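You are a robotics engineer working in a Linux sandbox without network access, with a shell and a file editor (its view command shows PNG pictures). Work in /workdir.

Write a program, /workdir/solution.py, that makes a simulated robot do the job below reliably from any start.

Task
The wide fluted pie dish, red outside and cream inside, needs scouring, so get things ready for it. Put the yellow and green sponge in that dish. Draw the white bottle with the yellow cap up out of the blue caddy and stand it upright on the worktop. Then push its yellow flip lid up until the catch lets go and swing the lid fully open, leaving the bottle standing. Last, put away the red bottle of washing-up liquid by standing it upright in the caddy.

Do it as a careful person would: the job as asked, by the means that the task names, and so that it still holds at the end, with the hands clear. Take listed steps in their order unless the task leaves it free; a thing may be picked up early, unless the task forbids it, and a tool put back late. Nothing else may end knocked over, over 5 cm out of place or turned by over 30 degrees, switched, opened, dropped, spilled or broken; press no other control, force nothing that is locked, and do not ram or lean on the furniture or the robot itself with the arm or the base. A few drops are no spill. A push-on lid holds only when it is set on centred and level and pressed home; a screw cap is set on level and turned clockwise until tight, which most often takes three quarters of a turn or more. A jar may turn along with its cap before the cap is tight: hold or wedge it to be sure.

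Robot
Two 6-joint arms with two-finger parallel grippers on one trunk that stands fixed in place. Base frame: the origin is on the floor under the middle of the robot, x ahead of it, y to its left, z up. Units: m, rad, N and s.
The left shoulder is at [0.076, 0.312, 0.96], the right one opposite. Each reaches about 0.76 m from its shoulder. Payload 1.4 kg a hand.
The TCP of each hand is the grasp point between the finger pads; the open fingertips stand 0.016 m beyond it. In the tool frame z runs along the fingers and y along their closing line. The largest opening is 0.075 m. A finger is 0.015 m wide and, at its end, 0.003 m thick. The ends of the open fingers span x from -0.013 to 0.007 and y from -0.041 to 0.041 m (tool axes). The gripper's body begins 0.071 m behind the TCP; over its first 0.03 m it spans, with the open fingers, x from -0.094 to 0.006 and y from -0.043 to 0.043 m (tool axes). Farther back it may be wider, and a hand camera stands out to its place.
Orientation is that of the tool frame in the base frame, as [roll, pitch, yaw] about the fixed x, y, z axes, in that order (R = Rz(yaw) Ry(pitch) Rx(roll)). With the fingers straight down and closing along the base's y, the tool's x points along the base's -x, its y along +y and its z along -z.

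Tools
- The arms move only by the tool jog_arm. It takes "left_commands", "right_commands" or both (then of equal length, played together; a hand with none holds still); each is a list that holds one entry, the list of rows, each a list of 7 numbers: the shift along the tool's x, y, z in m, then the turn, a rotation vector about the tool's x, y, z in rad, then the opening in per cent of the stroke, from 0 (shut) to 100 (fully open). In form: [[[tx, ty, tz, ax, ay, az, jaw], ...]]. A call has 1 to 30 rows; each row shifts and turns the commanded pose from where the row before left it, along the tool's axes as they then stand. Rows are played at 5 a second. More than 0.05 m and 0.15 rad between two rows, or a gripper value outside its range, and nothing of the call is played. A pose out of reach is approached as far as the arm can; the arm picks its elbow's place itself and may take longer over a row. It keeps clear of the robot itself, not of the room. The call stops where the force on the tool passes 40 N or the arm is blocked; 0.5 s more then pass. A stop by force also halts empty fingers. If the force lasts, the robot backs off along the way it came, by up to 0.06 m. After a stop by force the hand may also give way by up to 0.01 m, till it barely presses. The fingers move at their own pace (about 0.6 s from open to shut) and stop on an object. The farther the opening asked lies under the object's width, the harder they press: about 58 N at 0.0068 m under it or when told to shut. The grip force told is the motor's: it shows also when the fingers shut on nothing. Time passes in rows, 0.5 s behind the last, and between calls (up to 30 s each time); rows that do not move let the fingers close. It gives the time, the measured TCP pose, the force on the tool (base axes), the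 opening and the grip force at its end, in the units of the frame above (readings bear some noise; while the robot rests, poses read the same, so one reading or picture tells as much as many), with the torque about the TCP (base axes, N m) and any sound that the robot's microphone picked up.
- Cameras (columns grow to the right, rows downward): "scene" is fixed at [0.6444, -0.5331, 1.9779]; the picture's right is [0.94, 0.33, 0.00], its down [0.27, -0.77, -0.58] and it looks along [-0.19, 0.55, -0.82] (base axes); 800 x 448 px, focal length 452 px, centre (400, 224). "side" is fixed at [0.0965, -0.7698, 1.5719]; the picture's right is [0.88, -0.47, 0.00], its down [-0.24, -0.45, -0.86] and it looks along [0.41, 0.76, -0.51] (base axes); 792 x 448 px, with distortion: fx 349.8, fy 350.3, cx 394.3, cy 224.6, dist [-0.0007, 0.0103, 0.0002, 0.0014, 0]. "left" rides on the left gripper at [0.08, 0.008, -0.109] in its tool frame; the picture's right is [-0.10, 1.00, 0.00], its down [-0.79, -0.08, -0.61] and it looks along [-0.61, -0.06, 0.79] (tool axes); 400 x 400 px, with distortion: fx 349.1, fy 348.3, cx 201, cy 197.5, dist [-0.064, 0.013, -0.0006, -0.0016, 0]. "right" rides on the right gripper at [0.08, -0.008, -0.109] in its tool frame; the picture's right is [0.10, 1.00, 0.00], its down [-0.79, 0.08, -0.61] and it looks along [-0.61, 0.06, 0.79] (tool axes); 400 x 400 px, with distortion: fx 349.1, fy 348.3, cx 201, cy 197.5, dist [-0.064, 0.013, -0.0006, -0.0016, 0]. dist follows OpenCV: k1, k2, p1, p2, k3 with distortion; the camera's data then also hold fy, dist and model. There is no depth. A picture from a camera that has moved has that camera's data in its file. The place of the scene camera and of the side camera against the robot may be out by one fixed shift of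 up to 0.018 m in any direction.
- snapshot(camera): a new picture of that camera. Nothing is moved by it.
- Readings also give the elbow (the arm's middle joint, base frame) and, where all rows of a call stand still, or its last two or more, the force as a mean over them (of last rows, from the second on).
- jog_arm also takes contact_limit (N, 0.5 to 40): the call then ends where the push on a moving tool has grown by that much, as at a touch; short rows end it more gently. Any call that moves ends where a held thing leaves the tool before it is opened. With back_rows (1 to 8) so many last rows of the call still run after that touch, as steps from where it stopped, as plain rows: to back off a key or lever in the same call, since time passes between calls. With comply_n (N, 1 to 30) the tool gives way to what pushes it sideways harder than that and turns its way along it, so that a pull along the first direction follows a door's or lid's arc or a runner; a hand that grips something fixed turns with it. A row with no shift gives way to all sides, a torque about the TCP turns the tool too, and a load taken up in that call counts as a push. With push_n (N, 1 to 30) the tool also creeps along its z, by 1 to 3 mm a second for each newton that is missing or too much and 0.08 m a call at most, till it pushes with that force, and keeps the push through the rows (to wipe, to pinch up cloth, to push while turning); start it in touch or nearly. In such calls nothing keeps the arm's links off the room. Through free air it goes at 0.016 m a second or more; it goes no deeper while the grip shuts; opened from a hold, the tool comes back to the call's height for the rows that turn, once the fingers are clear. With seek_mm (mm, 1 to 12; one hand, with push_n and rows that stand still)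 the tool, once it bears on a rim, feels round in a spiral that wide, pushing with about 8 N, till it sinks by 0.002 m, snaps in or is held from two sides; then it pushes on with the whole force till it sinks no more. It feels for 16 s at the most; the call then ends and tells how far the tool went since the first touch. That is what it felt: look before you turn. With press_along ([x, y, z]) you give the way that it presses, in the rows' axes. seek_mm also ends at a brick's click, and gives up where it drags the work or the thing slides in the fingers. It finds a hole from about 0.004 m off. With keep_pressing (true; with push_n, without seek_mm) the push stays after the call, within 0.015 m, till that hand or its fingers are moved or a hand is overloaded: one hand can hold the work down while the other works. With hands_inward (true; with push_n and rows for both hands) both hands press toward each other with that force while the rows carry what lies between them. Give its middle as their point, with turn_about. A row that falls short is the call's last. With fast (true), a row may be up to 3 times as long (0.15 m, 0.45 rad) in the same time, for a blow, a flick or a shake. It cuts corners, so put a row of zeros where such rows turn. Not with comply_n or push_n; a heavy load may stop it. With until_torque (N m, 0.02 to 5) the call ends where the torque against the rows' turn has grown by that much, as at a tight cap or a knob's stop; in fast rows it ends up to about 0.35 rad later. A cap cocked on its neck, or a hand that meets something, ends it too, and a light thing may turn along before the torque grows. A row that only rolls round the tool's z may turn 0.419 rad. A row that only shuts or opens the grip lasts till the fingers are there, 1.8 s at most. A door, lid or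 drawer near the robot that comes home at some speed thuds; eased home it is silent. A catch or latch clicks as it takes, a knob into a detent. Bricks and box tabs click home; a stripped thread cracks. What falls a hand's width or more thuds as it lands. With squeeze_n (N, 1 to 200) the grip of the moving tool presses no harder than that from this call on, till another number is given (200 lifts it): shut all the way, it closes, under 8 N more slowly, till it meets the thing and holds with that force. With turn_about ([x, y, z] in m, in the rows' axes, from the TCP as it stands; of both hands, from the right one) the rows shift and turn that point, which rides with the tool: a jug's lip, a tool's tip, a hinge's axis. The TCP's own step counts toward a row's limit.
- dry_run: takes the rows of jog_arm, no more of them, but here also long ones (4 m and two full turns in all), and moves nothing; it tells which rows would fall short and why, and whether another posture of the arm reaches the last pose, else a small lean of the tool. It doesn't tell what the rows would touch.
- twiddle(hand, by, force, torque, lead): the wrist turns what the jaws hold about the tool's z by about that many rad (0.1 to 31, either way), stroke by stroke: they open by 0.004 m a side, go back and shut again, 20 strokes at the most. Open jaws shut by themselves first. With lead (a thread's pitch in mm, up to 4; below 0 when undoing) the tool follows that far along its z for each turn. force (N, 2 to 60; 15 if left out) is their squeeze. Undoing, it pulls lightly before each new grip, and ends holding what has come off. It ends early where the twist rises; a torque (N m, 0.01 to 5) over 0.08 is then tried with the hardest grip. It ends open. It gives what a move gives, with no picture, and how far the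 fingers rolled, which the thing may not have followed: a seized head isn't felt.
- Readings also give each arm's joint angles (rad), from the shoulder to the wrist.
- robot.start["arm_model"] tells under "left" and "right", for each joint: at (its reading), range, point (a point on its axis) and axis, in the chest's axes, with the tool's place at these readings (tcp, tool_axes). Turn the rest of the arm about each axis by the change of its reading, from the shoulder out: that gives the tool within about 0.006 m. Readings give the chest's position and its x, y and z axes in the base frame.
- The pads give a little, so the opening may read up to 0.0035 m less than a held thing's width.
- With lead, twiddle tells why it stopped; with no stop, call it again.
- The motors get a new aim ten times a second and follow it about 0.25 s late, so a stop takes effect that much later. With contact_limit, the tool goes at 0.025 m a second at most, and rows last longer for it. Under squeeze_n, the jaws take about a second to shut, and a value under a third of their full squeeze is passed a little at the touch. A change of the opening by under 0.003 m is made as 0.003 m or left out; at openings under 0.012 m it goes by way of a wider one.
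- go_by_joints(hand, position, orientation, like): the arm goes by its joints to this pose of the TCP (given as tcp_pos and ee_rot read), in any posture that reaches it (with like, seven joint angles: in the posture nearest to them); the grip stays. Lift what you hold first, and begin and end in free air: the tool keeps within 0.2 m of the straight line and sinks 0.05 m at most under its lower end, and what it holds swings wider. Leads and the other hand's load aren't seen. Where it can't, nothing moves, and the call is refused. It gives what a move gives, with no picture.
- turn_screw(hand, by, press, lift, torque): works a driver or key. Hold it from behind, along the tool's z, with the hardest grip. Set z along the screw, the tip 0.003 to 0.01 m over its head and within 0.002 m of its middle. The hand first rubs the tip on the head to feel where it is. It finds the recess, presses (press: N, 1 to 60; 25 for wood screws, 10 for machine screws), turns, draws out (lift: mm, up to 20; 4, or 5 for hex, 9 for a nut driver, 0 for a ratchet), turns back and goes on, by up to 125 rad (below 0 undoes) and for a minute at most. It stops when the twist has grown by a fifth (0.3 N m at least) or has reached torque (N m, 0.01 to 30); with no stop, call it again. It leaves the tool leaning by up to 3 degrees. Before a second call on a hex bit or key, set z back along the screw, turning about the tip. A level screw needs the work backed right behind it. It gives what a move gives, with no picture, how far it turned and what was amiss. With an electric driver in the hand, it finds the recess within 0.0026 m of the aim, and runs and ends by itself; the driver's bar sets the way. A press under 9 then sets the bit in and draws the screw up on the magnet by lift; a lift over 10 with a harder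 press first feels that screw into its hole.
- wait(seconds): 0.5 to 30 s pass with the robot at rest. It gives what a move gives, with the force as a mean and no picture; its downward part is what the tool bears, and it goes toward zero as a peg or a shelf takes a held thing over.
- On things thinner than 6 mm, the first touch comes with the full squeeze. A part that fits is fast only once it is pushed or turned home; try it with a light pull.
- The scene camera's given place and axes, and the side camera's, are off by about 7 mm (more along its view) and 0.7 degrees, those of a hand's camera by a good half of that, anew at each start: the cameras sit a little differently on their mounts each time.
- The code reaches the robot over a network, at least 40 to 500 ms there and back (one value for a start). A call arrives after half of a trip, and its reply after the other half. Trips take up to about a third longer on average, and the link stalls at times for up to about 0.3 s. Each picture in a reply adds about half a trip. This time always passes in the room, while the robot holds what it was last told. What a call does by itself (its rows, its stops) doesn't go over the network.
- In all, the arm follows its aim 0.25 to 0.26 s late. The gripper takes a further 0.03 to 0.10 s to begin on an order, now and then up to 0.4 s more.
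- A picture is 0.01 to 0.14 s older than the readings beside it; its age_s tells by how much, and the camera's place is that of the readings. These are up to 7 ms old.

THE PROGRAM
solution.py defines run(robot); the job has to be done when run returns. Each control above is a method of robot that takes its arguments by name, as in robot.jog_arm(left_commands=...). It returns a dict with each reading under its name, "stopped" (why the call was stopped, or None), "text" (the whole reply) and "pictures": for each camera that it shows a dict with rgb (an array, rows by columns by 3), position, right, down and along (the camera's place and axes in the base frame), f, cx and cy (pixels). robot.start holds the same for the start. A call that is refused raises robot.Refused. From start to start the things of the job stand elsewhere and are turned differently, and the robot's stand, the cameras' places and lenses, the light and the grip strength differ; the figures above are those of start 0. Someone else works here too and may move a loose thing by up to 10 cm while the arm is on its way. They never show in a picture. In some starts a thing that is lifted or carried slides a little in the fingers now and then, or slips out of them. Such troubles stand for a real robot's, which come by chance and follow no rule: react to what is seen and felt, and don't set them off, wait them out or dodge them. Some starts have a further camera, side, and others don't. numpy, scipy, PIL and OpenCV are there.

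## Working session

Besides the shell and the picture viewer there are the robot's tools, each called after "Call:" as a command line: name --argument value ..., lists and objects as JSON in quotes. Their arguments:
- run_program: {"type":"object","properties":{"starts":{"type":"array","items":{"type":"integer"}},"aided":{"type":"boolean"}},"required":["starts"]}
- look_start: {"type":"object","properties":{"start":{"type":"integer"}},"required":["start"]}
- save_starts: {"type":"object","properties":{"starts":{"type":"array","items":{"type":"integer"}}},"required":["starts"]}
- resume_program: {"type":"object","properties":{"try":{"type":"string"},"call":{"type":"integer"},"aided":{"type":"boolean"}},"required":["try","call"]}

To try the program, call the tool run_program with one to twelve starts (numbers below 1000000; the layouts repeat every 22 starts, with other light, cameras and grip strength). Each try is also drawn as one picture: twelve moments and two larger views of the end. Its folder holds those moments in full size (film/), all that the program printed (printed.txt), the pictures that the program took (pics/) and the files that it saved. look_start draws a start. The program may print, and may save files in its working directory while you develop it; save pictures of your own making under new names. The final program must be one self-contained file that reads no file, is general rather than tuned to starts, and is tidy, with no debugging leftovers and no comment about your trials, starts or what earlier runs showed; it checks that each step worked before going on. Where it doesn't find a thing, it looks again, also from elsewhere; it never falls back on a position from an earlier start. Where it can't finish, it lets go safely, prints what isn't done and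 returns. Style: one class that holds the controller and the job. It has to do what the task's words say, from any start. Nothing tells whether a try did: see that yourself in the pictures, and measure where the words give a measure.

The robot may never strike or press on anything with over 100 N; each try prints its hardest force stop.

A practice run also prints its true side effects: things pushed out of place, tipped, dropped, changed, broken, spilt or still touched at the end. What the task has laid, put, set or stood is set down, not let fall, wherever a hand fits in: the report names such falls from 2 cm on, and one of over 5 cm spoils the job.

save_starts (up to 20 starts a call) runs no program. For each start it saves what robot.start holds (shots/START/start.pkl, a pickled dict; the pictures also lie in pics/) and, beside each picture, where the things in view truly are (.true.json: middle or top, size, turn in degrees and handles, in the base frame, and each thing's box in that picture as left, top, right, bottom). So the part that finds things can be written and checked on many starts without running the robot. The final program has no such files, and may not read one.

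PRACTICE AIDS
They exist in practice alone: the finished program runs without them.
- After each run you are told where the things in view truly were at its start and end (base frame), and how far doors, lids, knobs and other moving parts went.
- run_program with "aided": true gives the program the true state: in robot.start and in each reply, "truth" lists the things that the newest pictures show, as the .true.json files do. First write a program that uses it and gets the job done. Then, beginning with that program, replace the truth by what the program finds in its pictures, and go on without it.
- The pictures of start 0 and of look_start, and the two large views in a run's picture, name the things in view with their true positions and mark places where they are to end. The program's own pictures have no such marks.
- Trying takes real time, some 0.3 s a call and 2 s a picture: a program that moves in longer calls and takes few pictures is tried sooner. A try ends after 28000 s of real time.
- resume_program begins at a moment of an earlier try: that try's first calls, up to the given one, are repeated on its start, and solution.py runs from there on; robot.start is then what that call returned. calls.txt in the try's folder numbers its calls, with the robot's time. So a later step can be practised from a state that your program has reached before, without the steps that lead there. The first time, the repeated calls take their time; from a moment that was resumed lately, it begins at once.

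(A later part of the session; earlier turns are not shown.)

Call:
run_program --starts '[135,136,137,138,139,140,141,142,143,144,145,147]' --aided false

```text
start 135: the program ran to its end; ended at 268 s after 146 calls; force stops 0; side effects: none; picture: runs/063_start135/film.png
truly, at the start (base frame, m): sponge middle [0.437, -0.038, 0.939]; pie dish middle [0.704, -0.153, 0.945], turned -156.0 degrees; cream cleaner middle [0.541, 0.226, 1.03], turned -90.0 degrees; main worktop top [0.74, -0.06, 0.923], turned -90.0 degrees; cream cleaner flip lid middle [0.541, 0.226, 1.137], turned to -0.0 degrees (shut 0.0, open 150.0); washing-up liquid middle [0.405, -0.201, 1.035], turned 142.0 degrees; carry caddy middle [0.6, 0.316, 1.028], turned -90.0 degrees; grey-blue bowl middle [0.55, -0.474, 0.965], turned -90.0 degrees; cutlery drawer middle [0.575, 0.499, 0.718], slid to 0.0 (shut 0.0, open 0.42)
truly, at the end (base frame, m): sponge middle [0.713, -0.159, 0.946]; pie dish middle [0.704, -0.153, 0.945], turned -156.0 degrees; cream cleaner middle [0.431, -0.101, 1.026], turned -83.0 degrees; main worktop top [0.74, -0.06, 0.923], turned -90.0 degrees; cream cleaner flip lid middle [0.47, -0.096, 1.137], turned to 150.0 degrees (shut 0.0, open 150.0); washing-up liquid middle [0.541, 0.321, 1.039], turned -146.0 degrees; carry caddy middle [0.6, 0.316, 1.028], turned -90.0 degrees; grey-blue bowl middle [0.55, -0.474, 0.965], turned -90.0 degrees
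truly, parts that move: cream cleaner flip lid turns from 0 (shut) to 150 (open) degrees: -0 at the start, -0 to 150 on the way, 150 at the end; cutlery drawer slides from 0 (shut) to 420 (open) mm: 0 at the start, 0 to 0 on the way, 0 at the end; front lid clip turns from 0 (shut) to 90 (open) degrees: 0 at the start, 0 to 0 on the way, 0 at the end; left lid clip turns from 0 (shut) to 90 (open) degrees: 0 at the start, 0 to 0 on the way, 0 at the end; right lid clip turns from 0 (shut) to 90 (open) degrees: 0 at the start, 0 to 0 on the way, 0 at the end; back lid clip turns from 0 (shut) to 90 (open) degrees: 0 at the start, 0 to 0 on the way, 0 at the end
Next: put the sponge in the dish
Next: put the sponge in the dish
Next: stand the white bottle on the worktop
Next: open the flip lid
Next: stand the red bottle in the caddy
The job is done.

start 136: the program ran to its end; ended at 734 s after 261 calls; force stops 0; side effects: none; picture: runs/063_start136/film.png
truly, at the start (base frame, m): sponge middle [0.447, 0.02, 0.939]; pie dish middle [0.672, -0.093, 0.945], turned -162.0 degrees; cream cleaner middle [0.493, 0.2, 1.03], turned -90.0 degrees; main worktop top [0.74, -0.11, 0.923], turned -90.0 degrees; cream cleaner flip lid middle [0.493, 0.2, 1.137], turned to -0.0 degrees (shut 0.0, open 150.0); washing-up liquid middle [0.417, -0.193, 1.035], turned -167.0 degrees; carry caddy middle [0.552, 0.29, 1.028], turned -90.0 degrees; grey-blue bowl middle [0.502, -0.5, 0.965], turned -90.0 degrees
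truly, at the end (base frame, m): sponge middle [0.67, -0.119, 0.946]; pie dish middle [0.672, -0.093, 0.945], turned -162.0 degrees; cream cleaner middle [0.493, 0.2, 1.03], turned -90.0 degrees; main worktop top [0.74, -0.11, 0.923], turned -90.0 degrees; cream cleaner flip lid middle [0.493, 0.2, 1.137], turned to -0.0 degrees (shut 0.0, open 150.0); washing-up liquid middle [0.526, -0.232, 1.035], turned 135.0 degrees; carry caddy middle [0.552, 0.29, 1.028], turned -90.0 degrees; grey-blue bowl middle [0.502, -0.5, 0.965], turned -90.0 degrees
truly, parts that move: cream cleaner flip lid turns from 0 (shut) to 150 (open) degrees: -0 at the start, -0 to -0 on the way, -0 at the end; cutlery drawer slides from 0 (shut) to 420 (open) mm: 0 at the start, 0 to 0 on the way, 0 at the end; front lid clip turns from 0 (shut) to 90 (open) degrees: 0 at the start, 0 to 0 on the way, 0 at the end; right lid clip turns from 0 (shut) to 90 (open) degrees: 0 at the start, 0 to 0 on the way, 0 at the end; left lid clip turns from 0 (shut) to 90 (open) degrees: 0 at the start, 0 to 0 on the way, 0 at the end; back lid clip turns from 0 (shut) to 90 (open) degrees: 0 at the start, 0 to 0 on the way, 0 at the end
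Next: put the sponge in the dish
Trouble: the sponge is not as it was expected
Next: put the sponge in the dish
Next: stand the white bottle on the worktop
Next: stand the white bottle on the worktop
Trouble: something has been moved
Next: stand the white bottle on the worktop
Trouble: something has been moved
Next: stand the white bottle on the worktop
Trouble: something has been moved
Next: stand the white bottle on the worktop
Trouble: something has been moved
Next: stand the white bottle on the worktop
Trouble: something has been moved
Next: stand the white bottle on the worktop
Trouble: something has been moved
Next: stand the white bottle on the worktop
Trouble: something has been moved
Next: stand the white bottle on the worktop
Trouble: something has been moved
Next: stand the white bottle on the worktop
Trouble: something has been moved
Next: stand the white bottle on the worktop
Trouble: something has been moved
Next: stand the white bottle on the worktop
Trouble: something has been moved
Next: stand the white bottle on the worktop
Trouble: something has been moved
Next: stand the white bottle on the worktop
Trouble: something has been moved
Next: stand the white bottle on the worktop
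Trouble: something has been moved
Not done: stand the white bottle on the worktop; open the flip lid; stand the red bottle in the caddy

start 137: the program ran to its end; ended at 372 s after 206 calls; force stops 0; side effects: none; picture: runs/063_start137/film.png
truly, at the start (base frame, m): sponge middle [0.414, -0.078, 0.939]; pie dish middle [0.684, -0.297, 0.945], turned 107.0 degrees; cream cleaner middle [0.541, 0.134, 1.03], turned -90.0 degrees; main worktop top [0.74, -0.16, 0.923], turned -90.0 degrees; cream cleaner flip lid middle [0.541, 0.134, 1.137], turned to -0.0 degrees (shut 0.0, open 150.0); washing-up liquid middle [0.429, -0.289, 1.035], turned 172.0 degrees; carry caddy middle [0.6, 0.224, 1.028], turned -90.0 degrees; grey-blue bowl middle [0.55, -0.566, 0.965], turned -90.0 degrees; cutlery drawer middle [0.575, 0.399, 0.718], slid to 0.0 (shut 0.0, open 0.42)
truly, at the end (base frame, m): sponge middle [0.668, -0.287, 0.946]; pie dish middle [0.684, -0.297, 0.945], turned 107.0 degrees; cream cleaner middle [0.462, -0.1, 1.026], turned -76.0 degrees; main worktop top [0.74, -0.16, 0.923], turned -90.0 degrees; cream cleaner flip lid middle [0.5, -0.09, 1.137], turned to 150.0 degrees (shut 0.0, open 150.0); washing-up liquid middle [0.526, 0.1, 1.039], turned 157.0 degrees; carry caddy middle [0.6, 0.224, 1.028], turned -90.0 degrees; grey-blue bowl middle [0.55, -0.566, 0.965], turned -90.0 degrees
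truly, parts that move: cream cleaner flip lid turns from 0 (shut) to 150 (open) degrees: -0 at the start, -0 to 150 on the way, 150 at the end; cutlery drawer slides from 0 (shut) to 420 (open) mm: 0 at the start, 0 to 0 on the way, 0 at the end; front lid clip turns from 0 (shut) to 90 (open) degrees: 0 at the start, 0 to 0 on the way, 0 at the end; left lid clip turns from 0 (shut) to 90 (open) degrees: 0 at the start, 0 to 0 on the way, 0 at the end; right lid clip turns from 0 (shut) to 90 (open) degrees: 0 at the start, 0 to 0 on the way, 0 at the end; back lid clip turns from 0 (shut) to 90 (open) degrees: 0 at the start, 0 to 0 on the way, 0 at the end
Next: put the sponge in the dish
Trouble: the right arm stopped: stopped in row 1 (right hand): the held thing left the tool; the commanded pose is now the measured one
Next: put the sponge in the dish
Next: put the sponge in the dish
Next: stand the white bottle on the worktop
Next: open the flip lid
Next: stand the red bottle in the caddy
Trouble: the left arm stopped: stopped in row 1 (left hand): the held thing left the tool; the commanded pose is now the measured one
Next: stand the red bottle in the caddy
Trouble: the right arm stopped: stopped in row 1 (right hand): the held thing left the tool; the commanded pose is now the measured one
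Next: stand the red bottle in the caddy
The job is done.

start 138: the program ran to its end; ended at 239 s after 139 calls; force stops 0; side effects: none; picture: runs/063_start138/film.png
truly, at the start (base frame, m): sponge middle [0.411, -0.125, 0.939]; pie dish middle [0.742, -0.341, 0.945], turned -94.0 degrees; cream cleaner middle [0.541, 0.103, 1.03], turned -90.0 degrees; main worktop top [0.74, -0.16, 0.923], turned -90.0 degrees; cream cleaner flip lid middle [0.541, 0.103, 1.137], turned to -0.0 degrees (shut 0.0, open 150.0); washing-up liquid middle [0.508, -0.249, 1.035], turned 34.0 degrees; carry caddy middle [0.6, 0.193, 1.028], turned -90.0 degrees; cutlery drawer middle [0.575, 0.399, 0.718], slid to 0.0 (shut 0.0, open 0.42); grey-blue bowl middle [0.55, -0.597, 0.965], turned -90.0 degrees
truly, at the end (base frame, m): sponge middle [0.736, -0.327, 0.946]; pie dish middle [0.742, -0.341, 0.945], turned -95.0 degrees; cream cleaner middle [0.419, -0.087, 1.026], turned -63.0 degrees; main worktop top [0.74, -0.16, 0.923], turned -90.0 degrees; cream cleaner flip lid middle [0.454, -0.069, 1.137], turned to 150.0 degrees (shut 0.0, open 150.0); washing-up liquid middle [0.534, 0.111, 1.039], turned 66.0 degrees; carry caddy middle [0.6, 0.193, 1.028], turned -90.0 degrees
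truly, parts that move: cream cleaner flip lid turns from 0 (shut) to 150 (open) degrees: -0 at the start, -0 to 150 on the way, 150 at the end; cutlery drawer slides from 0 (shut) to 420 (open) mm: 0 at the start, 0 to 0 on the way, 0 at the end; front lid clip turns from 0 (shut) to 90 (open) degrees: 0 at the start, 0 to 0 on the way, 0 at the end; right lid clip turns from 0 (shut) to 90 (open) degrees: 0 at the start, 0 to 0 on the way, 0 at the end; back lid clip turns from 0 (shut) to 90 (open) degrees: 0 at the start, 0 to 0 on the way, 0 at the end; left lid clip turns from 0 (shut) to 90 (open) degrees: 0 at the start, 0 to 0 on the way, 0 at the end
Next: put the sponge in the dish
Next: stand the white bottle on the worktop
Next: open the flip lid
Next: stand the red bottle in the caddy
Trouble: the right arm stopped: stopped in row 1 (right hand): the held thing left the tool; the commanded pose is now the measured one
Next: stand the red bottle in the caddy
The job is done.

start 139: the program ran to its end; ended at 265 s after 148 calls; force stops 0; side effects: none; picture: runs/063_start139/film.png
truly, at the start (base frame, m): sponge middle [0.408, 0.067, 0.939]; pie dish middle [0.705, -0.071, 0.945], turned 6.0 degrees; cream cleaner middle [0.541, 0.201, 1.03], turned -90.0 degrees; main worktop top [0.74, -0.06, 0.923], turned -90.0 degrees; cream cleaner flip lid middle [0.541, 0.201, 1.137], turned to -0.0 degrees (shut 0.0, open 150.0); washing-up liquid middle [0.512, -0.247, 1.035], turned 93.0 degrees; carry caddy middle [0.6, 0.291, 1.028], turned -90.0 degrees; grey-blue bowl middle [0.55, -0.499, 0.965], turned -90.0 degrees; cutlery drawer middle [0.575, 0.499, 0.718], slid to 0.0 (shut 0.0, open 0.42)
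truly, at the end (base frame, m): sponge middle [0.709, -0.09, 0.946]; pie dish middle [0.705, -0.071, 0.945], turned 6.0 degrees; cream cleaner middle [0.413, -0.117, 1.026], turned -82.0 degrees; main worktop top [0.74, -0.06, 0.923], turned -90.0 degrees; cream cleaner flip lid middle [0.452, -0.111, 1.137], turned to 150.0 degrees (shut 0.0, open 150.0); washing-up liquid middle [0.539, 0.301, 1.039], turned 65.0 degrees; carry caddy middle [0.6, 0.291, 1.028], turned -90.0 degrees; grey-blue bowl middle [0.55, -0.499, 0.965], turned -90.0 degrees
truly, parts that move: cream cleaner flip lid turns from 0 (shut) to 150 (open) degrees: -0 at the start, -0 to 150 on the way, 150 at the end; cutlery drawer slides from 0 (shut) to 420 (open) mm: 0 at the start, 0 to 0 on the way, 0 at the end; front lid clip turns from 0 (shut) to 90 (open) degrees: 0 at the start, 0 to 0 on the way, 0 at the end; right lid clip turns from 0 (shut) to 90 (open) degrees: 0 at the start, 0 to 0 on the way, 0 at the end; left lid clip turns from 0 (shut) to 90 (open) degrees: 0 at the start, 0 to 0 on the way, 0 at the end; back lid clip turns from 0 (shut) to 90 (open) degrees: 0 at the start, 0 to 0 on the way, 0 at the end
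Next: put the sponge in the dish
Next: stand the white bottle on the worktop
Next: open the flip lid
Next: stand the red bottle in the caddy
Next: stand the red bottle in the caddy
The job is done.

start 140: the program ran to its end; ended at 271 s after 146 calls; force stops 0; side effects: none; picture: runs/063_start140/film.png
truly, at the start (base frame, m): sponge middle [0.438, -0.108, 0.939]; pie dish middle [0.666, -0.339, 0.945], turned -97.0 degrees; cream cleaner middle [0.541, 0.075, 1.03], turned -90.0 degrees; main worktop top [0.74, -0.21, 0.923], turned -90.0 degrees; cream cleaner flip lid middle [0.541, 0.075, 1.137], turned to -0.0 degrees (shut 0.0, open 150.0); washing-up liquid middle [0.427, -0.231, 1.035], turned 68.0 degrees; carry caddy middle [0.6, 0.165, 1.028], turned -90.0 degrees; cutlery drawer middle [0.575, 0.349, 0.718], slid to 0.0 (shut 0.0, open 0.42); grey-blue bowl middle [0.55, -0.625, 0.965], turned -90.0 degrees
truly, at the end (base frame, m): sponge middle [0.663, -0.332, 0.946]; pie dish middle [0.666, -0.339, 0.945], turned -97.0 degrees; cream cleaner middle [0.438, -0.111, 1.026], turned -62.0 degrees; main worktop top [0.74, -0.21, 0.923], turned -90.0 degrees; cream cleaner flip lid middle [0.472, -0.093, 1.137], turned to 150.0 degrees (shut 0.0, open 150.0); washing-up liquid middle [0.52, 0.094, 1.039], turned 96.0 degrees; carry caddy middle [0.6, 0.165, 1.028], turned -90.0 degrees
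truly, parts that move: cream cleaner flip lid turns from 0 (shut) to 150 (open) degrees: -0 at the start, -0 to 150 on the way, 150 at the end; cutlery drawer slides from 0 (shut) to 420 (open) mm: 0 at the start, 0 to 0 on the way, 0 at the end; front lid clip turns from 0 (shut) to 90 (open) degrees: 0 at the start, 0 to 0 on the way, 0 at the end; kitchen scale tare button slides from 0 (shut) to 2 (open) mm: -0 at the start, -0 to -0 on the way, -0 at the end; right lid clip turns from 0 (shut) to 90 (open) degrees: 0 at the start, 0 to 0 on the way, 0 at the end; left lid clip turns from 0 (shut) to 90 (open) degrees: 0 at the start, 0 to 0 on the way, 0 at the end
Next: put the sponge in the dish
Next: stand the white bottle on the worktop
Next: stand the white bottle on the worktop
Next: open the flip lid
Next: stand the red bottle in the caddy
The job is done.

start 141: the program ran to its end; ended at 249 s after 120 calls; force stops 0; side effects: none; picture: runs/063_start141/film.png
truly, at the start (base frame, m): sponge middle [0.432, -0.074, 0.939]; pie dish middle [0.669, -0.247, 0.945], turned 93.0 degrees; cream cleaner middle [0.489, 0.15, 1.03], turned -90.0 degrees; main worktop top [0.74, -0.16, 0.923], turned -90.0 degrees; cream cleaner flip lid middle [0.489, 0.15, 1.137], turned to -0.0 degrees (shut 0.0, open 150.0); washing-up liquid middle [0.471, -0.319, 1.035], turned 81.0 degrees; carry caddy middle [0.548, 0.24, 1.028], turned -90.0 degrees; grey-blue bowl middle [0.498, -0.55, 0.965], turned -90.0 degrees; left crockery cupboard door middle [0.409, -0.176, 0.462], turned to 0.0 degrees (shut 0.0, open 100.0)
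truly, at the end (base frame, m): sponge middle [0.658, -0.23, 0.946]; pie dish middle [0.669, -0.247, 0.945], turned 93.0 degrees; cream cleaner middle [0.439, -0.095, 1.026], turned -56.0 degrees; main worktop top [0.74, -0.16, 0.923], turned -90.0 degrees; cream cleaner flip lid middle [0.472, -0.073, 1.137], turned to 150.0 degrees (shut 0.0, open 150.0); washing-up liquid middle [0.484, 0.157, 1.039], turned 99.0 degrees; carry caddy middle [0.548, 0.24, 1.028], turned -90.0 degrees; grey-blue bowl middle [0.498, -0.55, 0.965], turned -90.0 degrees
truly, parts that move: cream cleaner flip lid turns from 0 (shut) to 150 (open) degrees: -0 at the start, -0 to 150 on the way, 150 at the end; left crockery cupboard door turns from 0 (shut) to 100 (open) degrees: 0 at the start, 0 to 0 on the way, 0 at the end; cutlery drawer slides from 0 (shut) to 420 (open) mm: 0 at the start, 0 to 0 on the way, 0 at the end; front lid clip turns from 0 (shut) to 90 (open) degrees: 0 at the start, 0 to 0 on the way, 0 at the end; right lid clip turns from 0 (shut) to 90 (open) degrees: 0 at the start, 0 to 0 on the way, 0 at the end; left lid clip turns from 0 (shut) to 90 (open) degrees: 0 at the start, 0 to 0 on the way, 0 at the end; back lid clip turns from 0 (shut) to 90 (open) degrees: 0 at the start, 0 to 0 on the way, 0 at the end
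Next: put the sponge in the dish
Next: stand the white bottle on the worktop
Next: open the flip lid
Next: stand the red bottle in the caddy
The job is done.

start 142: the program ran to its end; ended at 319 s after 160 calls; force stops 0; side effects: none; picture: runs/063_start142/film.png
truly, at the start (base frame, m): sponge middle [0.479, -0.108, 0.939]; pie dish middle [0.713, -0.224, 0.945], turned 17.0 degrees; cream cleaner middle [0.541, 0.127, 1.03], turned -90.0 degrees; main worktop top [0.74, -0.16, 0.923], turned -90.0 degrees; cream cleaner flip lid middle [0.541, 0.127, 1.137], turned to -0.0 degrees (shut 0.0, open 150.0); washing-up liquid middle [0.432, -0.241, 1.035], turned -61.0 degrees; carry caddy middle [0.6, 0.217, 1.028], turned -90.0 degrees; grey-blue bowl middle [0.55, -0.573, 0.965], turned -90.0 degrees; cutlery drawer middle [0.575, 0.399, 0.718], slid to 0.0 (shut 0.0, open 0.42)
truly, at the end (base frame, m): sponge middle [0.71, -0.223, 0.946]; pie dish middle [0.713, -0.224, 0.945], turned 17.0 degrees; cream cleaner middle [0.43, -0.124, 1.026], turned -49.0 degrees; main worktop top [0.74, -0.16, 0.923], turned -90.0 degrees; cream cleaner flip lid middle [0.46, -0.098, 1.137], turned to 150.0 degrees (shut 0.0, open 150.0); washing-up liquid middle [0.523, 0.223, 1.039], turned -83.0 degrees; carry caddy middle [0.6, 0.217, 1.028], turned -90.0 degrees; grey-blue bowl middle [0.55, -0.573, 0.965], turned -90.0 degrees
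truly, parts that move: cream cleaner flip lid turns from 0 (shut) to 150 (open) degrees: -0 at the start, -0 to 150 on the way, 150 at the end; cutlery drawer slides from 0 (shut) to 420 (open) mm: 0 at the start, 0 to 0 on the way, 0 at the end; front lid clip turns from 0 (shut) to 90 (open) degrees: 0 at the start, 0 to 0 on the way, 0 at the end; right lid clip turns from 0 (shut) to 90 (open) degrees: 0 at the start, 0 to 0 on the way, 0 at the end; left lid clip turns from 0 (shut) to 90 (open) degrees: 0 at the start, 0 to 0 on the way, 0 at the end; back lid clip turns from 0 (shut) to 90 (open) degrees: 0 at the start, 0 to 0 on the way, 0 at the end
Next: put the sponge in the dish
Next: put the sponge in the dish
Next: stand the white bottle on the worktop
Next: open the flip lid
Next: stand the red bottle in the caddy
Trouble: the left arm stopped: stopped (left hand): the held thing left the tool; the commanded pose is now the measured one
Next: stand the red bottle in the caddy
The job is done.

start 143: the program ran to its end; ended at 236 s after 130 calls; force stops 0; side effects: none; picture: runs/063_start143/film.png
truly, at the start (base frame, m): sponge middle [0.487, -0.106, 0.939]; pie dish middle [0.704, -0.288, 0.945], turned -80.0 degrees; cream cleaner middle [0.541, 0.085, 1.03], turned -90.0 degrees; main worktop top [0.74, -0.26, 0.923], turned -90.0 degrees; cream cleaner flip lid middle [0.541, 0.085, 1.137], turned to -0.0 degrees (shut 0.0, open 150.0); washing-up liquid middle [0.506, -0.329, 1.035], turned -106.0 degrees; carry caddy middle [0.6, 0.175, 1.028], turned -90.0 degrees; cutlery drawer middle [0.575, 0.299, 0.718], slid to 0.0 (shut 0.0, open 0.42); grey-blue bowl middle [0.55, -0.615, 0.965], turned -90.0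 degrees; left crockery cupboard door middle [0.409, -0.276, 0.462], turned to 0.0 degrees (shut 0.0, open 100.0)
truly, at the end (base frame, m): sponge middle [0.703, -0.286, 0.946]; pie dish middle [0.704, -0.288, 0.945], turned -80.0 degrees; cream cleaner middle [0.416, -0.116, 1.026], turned -66.0 degrees; main worktop top [0.74, -0.26, 0.923], turned -90.0 degrees; cream cleaner flip lid middle [0.452, -0.1, 1.137], turned to 150.0 degrees (shut 0.0, open 150.0); washing-up liquid middle [0.535, 0.113, 1.039], turned -82.0 degrees; carry caddy middle [0.6, 0.175, 1.028], turned -90.0 degrees
truly, parts that move: cream cleaner flip lid turns from 0 (shut) to 150 (open) degrees: -0 at the start, -0 to 150 on the way, 150 at the end; cutlery drawer slides from 0 (shut) to 420 (open) mm: 0 at the start, 0 to 0 on the way, 0 at the end; left crockery cupboard door turns from 0 (shut) to 100 (open) degrees: 0 at the start, 0 to 0 on the way, 0 at the end; front lid clip turns from 0 (shut) to 90 (open) degrees: 0 at the start, 0 to 0 on the way, 0 at the end; left lid clip turns from 0 (shut) to 90 (open) degrees: 0 at the start, 0 to 0 on the way, 0 at the end; kitchen scale tare button slides from 0 (shut) to 2 (open) mm: -0 at the start, -0 to -0 on the way, -0 at the end; back lid clip turns from 0 (shut) to 90 (open) degrees: 0 at the start, 0 to 0 on the way, 0 at the end
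Next: put the sponge in the dish
Next: stand the white bottle on the worktop
Next: open the flip lid
Next: stand the red bottle in the caddy
The job is done.

start 144: the program ran to its end; ended at 216 s after 126 calls; force stops 0; side effects: none; picture: runs/063_start144/film.png
truly, at the start (base frame, m): sponge middle [0.441, -0.105, 0.939]; pie dish middle [0.652, -0.14, 0.945], turned -174.0 degrees; cream cleaner middle [0.505, 0.15, 1.03], turned -90.0 degrees; main worktop top [0.74, -0.16, 0.923], turned -90.0 degrees; cream cleaner flip lid middle [0.505, 0.15, 1.137], turned to -0.0 degrees (shut 0.0, open 150.0); washing-up liquid middle [0.454, -0.269, 1.035], turned 164.0 degrees; carry caddy middle [0.564, 0.24, 1.028], turned -90.0 degrees; grey-blue bowl middle [0.514, -0.55, 0.965], turned -90.0 degrees; kitchen scale tare button middle [0.653, -0.595, 0.942], slid to -0.0 (shut 0.0, open 0.002)
truly, at the end (base frame, m): sponge middle [0.65, -0.127, 0.946]; pie dish middle [0.652, -0.14, 0.945], turned -175.0 degrees; cream cleaner middle [0.447, -0.046, 1.026], turned -51.0 degrees; main worktop top [0.74, -0.16, 0.923], turned -90.0 degrees; cream cleaner flip lid middle [0.477, -0.021, 1.137], turned to 150.0 degrees (shut 0.0, open 150.0); washing-up liquid middle [0.507, 0.236, 1.039], turned -143.0 degrees; carry caddy middle [0.564, 0.24, 1.028], turned -90.0 degrees; grey-blue bowl middle [0.514, -0.55, 0.965], turned -90.0 degrees
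truly, parts that move: cream cleaner flip lid turns from 0 (shut) to 150 (open) degrees: -0 at the start, -0 to 150 on the way, 150 at the end; kitchen scale tare button slides from 0 (shut) to 2 (open) mm: -0 at the start, -0 to -0 on the way, -0 at the end; cutlery drawer slides from 0 (shut) to 420 (open) mm: 0 at the start, 0 to 0 on the way, 0 at the end; oven function knob turns from 0 (shut) to 315 (open) degrees: 135 at the start, 135 to 135 on the way, 135 at the end; front lid clip turns from 0 (shut) to 90 (open) degrees: 0 at the start, 0 to 0 on the way, 0 at the end; right lid clip turns from 0 (shut) to 90 (open) degrees: 0 at the start, 0 to 0 on the way, 0 at the end; left lid clip turns from 0 (shut) to 90 (open) degrees: 0 at the start, 0 to 0 on the way, 0 at the end; back lid clip turns from 0 (shut) to 90 (open) degrees: 0 at the start, 0 to 0 on the way, 0 at the end
Next: put the sponge in the dish
Next: stand the white bottle on the worktop
Next: open the flip lid
Next: stand the red bottle in the caddy
The job is done.

start 145: the program ran to its end; ended at 289 s after 161 calls; force stops 0; side effects: none; picture: runs/063_start145/film.png
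truly, at the start (base frame, m): sponge middle [0.485, -0.076, 0.939]; pie dish middle [0.698, -0.294, 0.945], turned 81.0 degrees; cream cleaner middle [0.541, 0.107, 1.03], turned -90.0 degrees; main worktop top [0.74, -0.16, 0.923], turned -90.0 degrees; cream cleaner flip lid middle [0.541, 0.107, 1.137], turned to -0.0 degrees (shut 0.0, open 150.0); washing-up liquid middle [0.461, -0.272, 1.035], turned -152.0 degrees; carry caddy middle [0.6, 0.197, 1.028], turned -90.0 degrees; cutlery drawer middle [0.575, 0.399, 0.718], slid to 0.0 (shut 0.0, open 0.42); grey-blue bowl middle [0.55, -0.593, 0.965], turned -90.0 degrees
truly, at the end (base frame, m): sponge middle [0.719, -0.277, 0.946]; pie dish middle [0.698, -0.294, 0.945], turned 81.0 degrees; cream cleaner middle [0.464, -0.065, 1.026], turned -62.0 degrees; main worktop top [0.74, -0.16, 0.923], turned -90.0 degrees; cream cleaner flip lid middle [0.499, -0.047, 1.137], turned to 150.0 degrees (shut 0.0, open 150.0); washing-up liquid middle [0.527, 0.108, 1.039], turned 176.0 degrees; carry caddy middle [0.6, 0.197, 1.028], turned -90.0 degrees
truly, parts that move: cream cleaner flip lid turns from 0 (shut) to 150 (open) degrees: -0 at the start, -0 to 150 on the way, 150 at the end; cutlery drawer slides from 0 (shut) to 420 (open) mm: 0 at the start, 0 to 0 on the way, 0 at the end; front lid clip turns from 0 (shut) to 90 (open) degrees: 0 at the start, 0 to 0 on the way, 0 at the end; left lid clip turns from 0 (shut) to 90 (open) degrees: 0 at the start, 0 to 0 on the way, 0 at the end; right lid clip turns from 0 (shut) to 90 (open) degrees: 0 at the start, 0 to 0 on the way, 0 at the end; back lid clip turns from 0 (shut) to 90 (open) degrees: 0 at the start, 0 to 0 on the way, 0 at the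 end
Next: put the sponge in the dish
Next: put the sponge in the dish
Trouble: the sponge is not as it was expected
Next: put the sponge in the dish
Next: stand the white bottle on the worktop
Next: open the flip lid
Next: stand the red bottle in the caddy
The job is done.

start 147: the program ran to its end; ended at 220 s after 126 calls; force stops 0; side effects: none; picture: runs/063_start147/film.png
truly, at the start (base frame, m): sponge middle [0.41, -0.259, 0.939]; pie dish middle [0.638, -0.473, 0.945], turned -173.0 degrees; cream cleaner middle [0.488, -0.05, 1.03], turned -90.0 degrees; main worktop top [0.74, -0.36, 0.923], turned -90.0 degrees; cream cleaner flip lid middle [0.488, -0.05, 1.137], turned to -0.0 degrees (shut 0.0, open 150.0); washing-up liquid middle [0.432, -0.473, 1.035], turned -130.0 degrees; carry caddy middle [0.547, 0.04, 1.028], turned -90.0 degrees; oven function knob middle [0.389, 0.587, 0.749], turned to 135.0 degrees (shut 0.0, open 315.0); cutlery drawer middle [0.575, 0.199, 0.718], slid to 0.0 (shut 0.0, open 0.42); grey-blue bowl middle [0.497, -0.75, 0.965], turned -90.0 degrees; left crockery cupboard door middle [0.409, -0.376, 0.462], turned to 0.0 degrees (shut 0.0, open 100.0)
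truly, at the end (base frame, m): sponge middle [0.639, -0.449, 0.946]; pie dish middle [0.638, -0.473, 0.945], turned -173.0 degrees; cream cleaner middle [0.441, -0.263, 1.026], turned -65.0 degrees; main worktop top [0.74, -0.36, 0.923], turned -90.0 degrees; cream cleaner flip lid middle [0.477, -0.246, 1.137], turned to 150.0 degrees (shut 0.0, open 150.0); washing-up liquid middle [0.494, 0.019, 1.039], turned -100.0 degrees; carry caddy middle [0.547, 0.04, 1.028], turned -90.0 degrees
truly, parts that move: cream cleaner flip lid turns from 0 (shut) to 150 (open) degrees: -0 at the start, -0 to 150 on the way, 150 at the end; oven function knob turns from 0 (shut) to 315 (open) degrees: 135 at the start, 135 to 135 on the way, 135 at the end; cutlery drawer slides from 0 (shut) to 420 (open) mm: 0 at the start, 0 to 0 on the way, 0 at the end; left crockery cupboard door turns from 0 (shut) to 100 (open) degrees: 0 at the start, 0 to 0 on the way, 0 at the end; front lid clip turns from 0 (shut) to 90 (open) degrees: 0 at the start, 0 to 0 on the way, 0 at the end; right lid clip turns from 0 (shut) to 90 (open) degrees: 0 at the start, 0 to 0 on the way, 0 at the end; left lid clip turns from 0 (shut) to 90 (open) degrees: 0 at the start, 0 to 0 on the way, 0 at the end; back lid clip turns from 0 (shut) to 90 (open) degrees: 0 at the start, 0 to 0 on the way, 0 at the end
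Next: put the sponge in the dish
Next: stand the white bottle on the worktop
Next: open the flip lid
Next: stand the red bottle in the caddy
The job is done.
```

View /workdir/runs/063_start136/film.png

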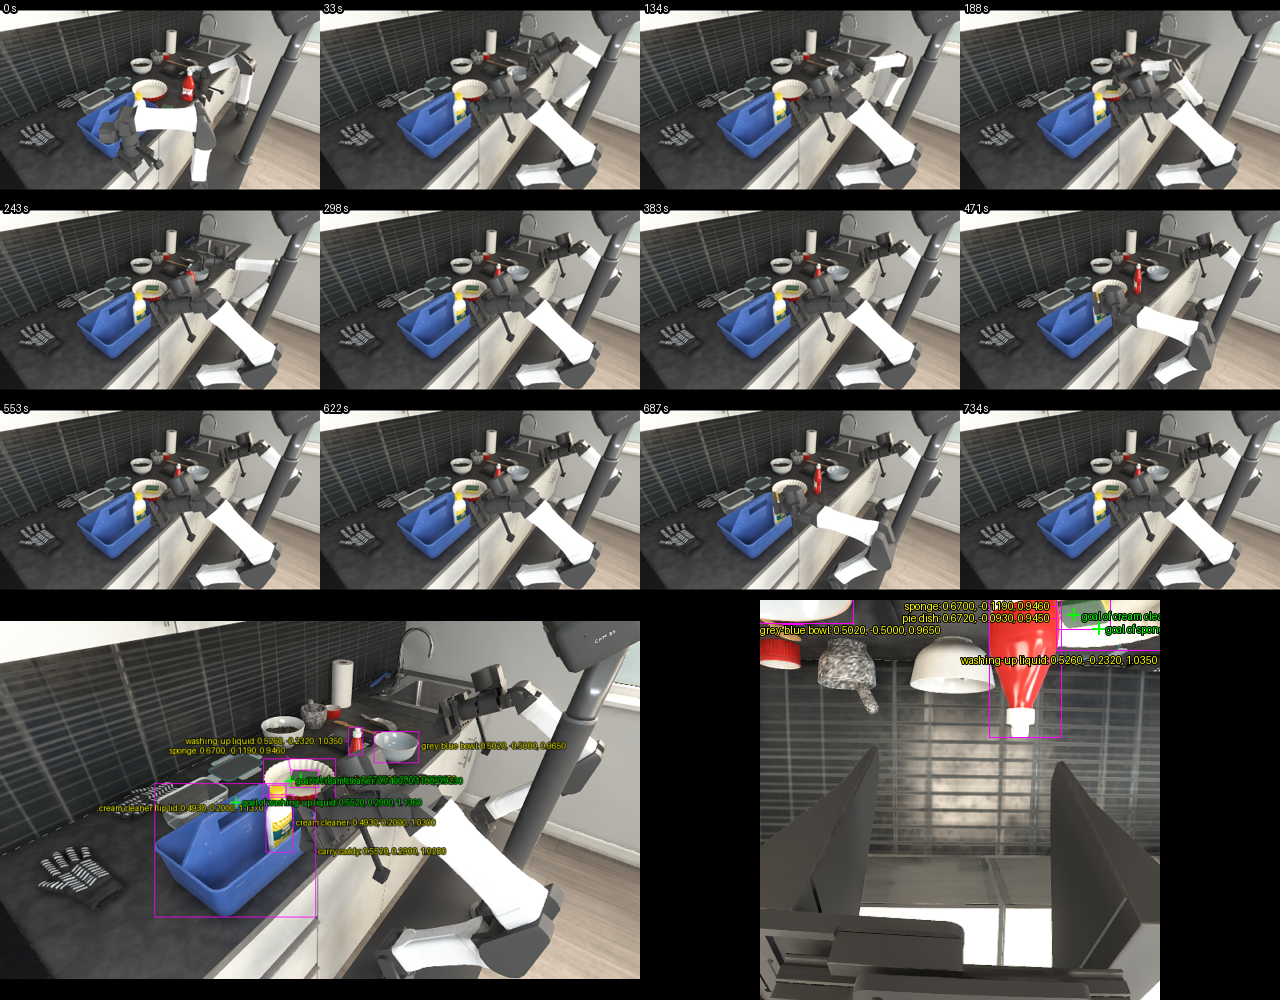

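```bash
cd /workdir && ls runs/063_start136 runs/063_start136/pics | head -120; cat runs/063_start136/calls.txt | cut -c1-150 | sed -n 1,140p; ls tools
```

```text
runs/063_start136:
calls.txt
film
film.png
pics
printed.txt
solution.py

runs/063_start136/pics:
000_left.json
000_left.png
000_right.json
000_right.png
000_scene.json
000_scene.png
000_side.json
000_side.png
006_scene.json
006_scene.png
009_left.json
009_left.png
012_scene.json
012_scene.png
015_right.json
015_right.png
019_right.json
019_right.png
023_left.json
023_left.png
027_right.json
027_right.png
031_scene.json
031_scene.png
032_right.json
032_right.png
042_scene.json
042_scene.png
045_scene.json
045_scene.png
046_right.json
046_right.png
048_right.json
048_right.png
050_right.json
050_right.png
056_scene.json
056_scene.png
058_scene.json
058_scene.png
067_right.json
067_right.png
070_scene.json
070_scene.png
073_scene.json
073_scene.png
074_right.json
074_right.png
076_right.json
076_right.png
078_right.json
078_right.png
084_scene.json
084_scene.png
089_scene.json
089_scene.png
094_scene.json
094_scene.png
102_right.json
102_right.png
105_scene.json
105_scene.png
107_scene.json
107_scene.png
115_scene.json
115_scene.png
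117_right.json
117_right.png
120_scene.json
120_scene.png
128_scene.json
128_scene.png
130_right.json
130_right.png
133_scene.json
133_scene.png
141_scene.json
141_scene.png
143_right.json
143_right.png
146_scene.json
146_scene.png
154_scene.json
154_scene.png
156_right.json
156_right.png
159_scene.json
159_scene.png
166_scene.json
166_scene.png
168_right.json
168_right.png
171_scene.json
171_scene.png
179_scene.json
179_scene.png
181_right.json
181_right.png
185_scene.json
185_scene.png
193_scene.json
193_scene.png
195_right.json
195_right.png
198_scene.json
198_scene.png
205_scene.json
205_scene.png
207_right.json
207_right.png
210_scene.json
1 2.1 s jog_arm
2 5.0 s jog_arm
3 7.7 s jog_arm
4 10.8 s jog_arm
5 11.2 s snapshot
6 20.7 s jog_arm
7 21.1 s snapshot
8 26.0 s jog_arm
9 26.4 s snapshot
10 32.7 s jog_arm
11 33.1 s snapshot
12 49.0 s jog_arm
13 50.6 s jog_arm
14 51.0 s snapshot
15 75.3 s jog_arm
16 78.0 s jog_arm
17 78.5 s snapshot
18 96.9 s jog_arm
19 99.7 s jog_arm
20 100.1 s snapshot
21 120.9 s jog_arm
22 126.5 s jog_arm
23 127.0 s snapshot
24 128.1 s snapshot
25 130.2 s go_by_joints
26 131.6 s jog_arm
27 134.2 s jog_arm
28 138.5 s jog_arm
29 139.7 s go_by_joints
30 141.2 s jog_arm
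31 142.6 s jog_arm
32 143.0 s snapshot
33 151.2 s jog_arm
34 151.7 s snapshot
35 152.8 s snapshot
36 155.6 s jog_arm
37 156.0 s snapshot
38 157.9 s jog_arm
39 158.4 s snapshot
40 160.9 s jog_arm
41 164.6 s jog_arm
42 167.1 s jog_arm
43 169.3 s jog_arm
44 169.7 s snapshot
45 177.2 s jog_arm
46 177.8 s snapshot
47 180.1 s jog_arm
48 182.3 s jog_arm
49 184.7 s jog_arm
50 186.6 s jog_arm
51 188.3 s jog_arm
52 190.2 s jog_arm
53 192.5 s jog_arm
54 192.9 s snapshot
55 200.3 s jog_arm
56 200.7 s snapshot
57 225.8 s jog_arm
58 226.2 s snapshot
59 227.2 s snapshot
60 230.9 s jog_arm
61 231.3 s snapshot
62 234.0 s jog_arm
63 234.3 s snapshot
64 237.8 s jog_arm
65 239.6 s jog_arm
66 240.9 s go_by_joints
67 242.1 s go_by_joints
68 242.5 s snapshot
69 246.8 s go_by_joints
70 248.1 s go_by_joints
71 249.4 s go_by_joints
72 250.7 s go_by_joints
73 251.0 s snapshot
74 255.4 s go_by_joints
75 256.5 s go_by_joints
76 257.7 s go_by_joints
77 258.9 s go_by_joints
78 259.3 s snapshot
79 261.0 s go_by_joints
80 262.1 s go_by_joints
81 263.4 s go_by_joints
82 265.5 s jog_arm
83 267.5 s jog_arm
84 269.4 s jog_arm
85 271.8 s jog_arm
86 272.2 s snapshot
87 277.8 s jog_arm
88 278.2 s snapshot
89 284.0 s jog_arm
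90 284.4 s snapshot
91 286.2 s go_by_joints
92 287.7 s jog_arm
93 289.1 s jog_arm
94 290.3 s go_by_joints
95 291.9 s jog_arm
96 294.4 s jog_arm
97 297.3 s jog_arm
98 297.7 s snapshot
99 300.2 s jog_arm
100 300.7 s snapshot
101 307.1 s jog_arm
102 312.0 s jog_arm
103 312.4 s snapshot
104 314.1 s go_by_joints
105 315.6 s jog_arm
106 317.0 s jog_arm
107 318.2 s go_by_joints
108 319.7 s jog_arm
109 322.4 s jog_arm
110 325.3 s jog_arm
111 325.7 s snapshot
112 328.6 s jog_arm
113 328.9 s snapshot
114 335.6 s jog_arm
115 341.0 s jog_arm
116 341.4 s snapshot
117 343.1 s go_by_joints
118 344.6 s jog_arm
119 346.1 s jog_arm
120 347.2 s go_by_joints
121 348.7 s jog_arm
122 351.5 s jog_arm
123 354.4 s jog_arm
124 354.8 s snapshot
125 357.4 s jog_arm
126 357.9 s snapshot
127 364.4 s jog_arm
128 369.6 s jog_arm
129 370.0 s snapshot
130 371.9 s go_by_joints
131 373.3 s jog_arm
132 374.8 s jog_arm
133 375.9 s go_by_joints
134 377.4 s jog_arm
135 379.9 s jog_arm
136 382.9 s jog_arm
137 383.4 s snapshot
138 386.1 s jog_arm
139 386.6 s snapshot
140 393.1 s jog_arm
__pycache__
build.py
cam.py
cl.py
cl2.py
cover.py
dbg.py
devsol.sh
dims.py
dset.py
ed.py
feas.py
feas2.py
fo.py
fs.py
fs2.py
fsc.py
he.py
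held.py
kin.py
lay.py
lf.py
lf2.py
lid2.py
lids.py
lying.py
m2.py
mkset.py
mock.py
mock2.py
mock3.py
mock4.py
mock5.py
mont.py
nudges.py
p1.py
p2.py
pics.py
raw.py
rc.py
reach.py
replay.py
rs.py
rs_old.py
rv.py
s1.py
s2.py
sag.py
sc.py
show.sh
sights.py
slips.py
sp.py
spc.py
summ.py
sv.py
sv2.py
svp.py
svq.py
svq2.py
t1.py
t2.py
t3.py
t4.py
t5.py
t6.py
t7.py
t8.py
tb.py
tbc.py
top.py
tv.py
```

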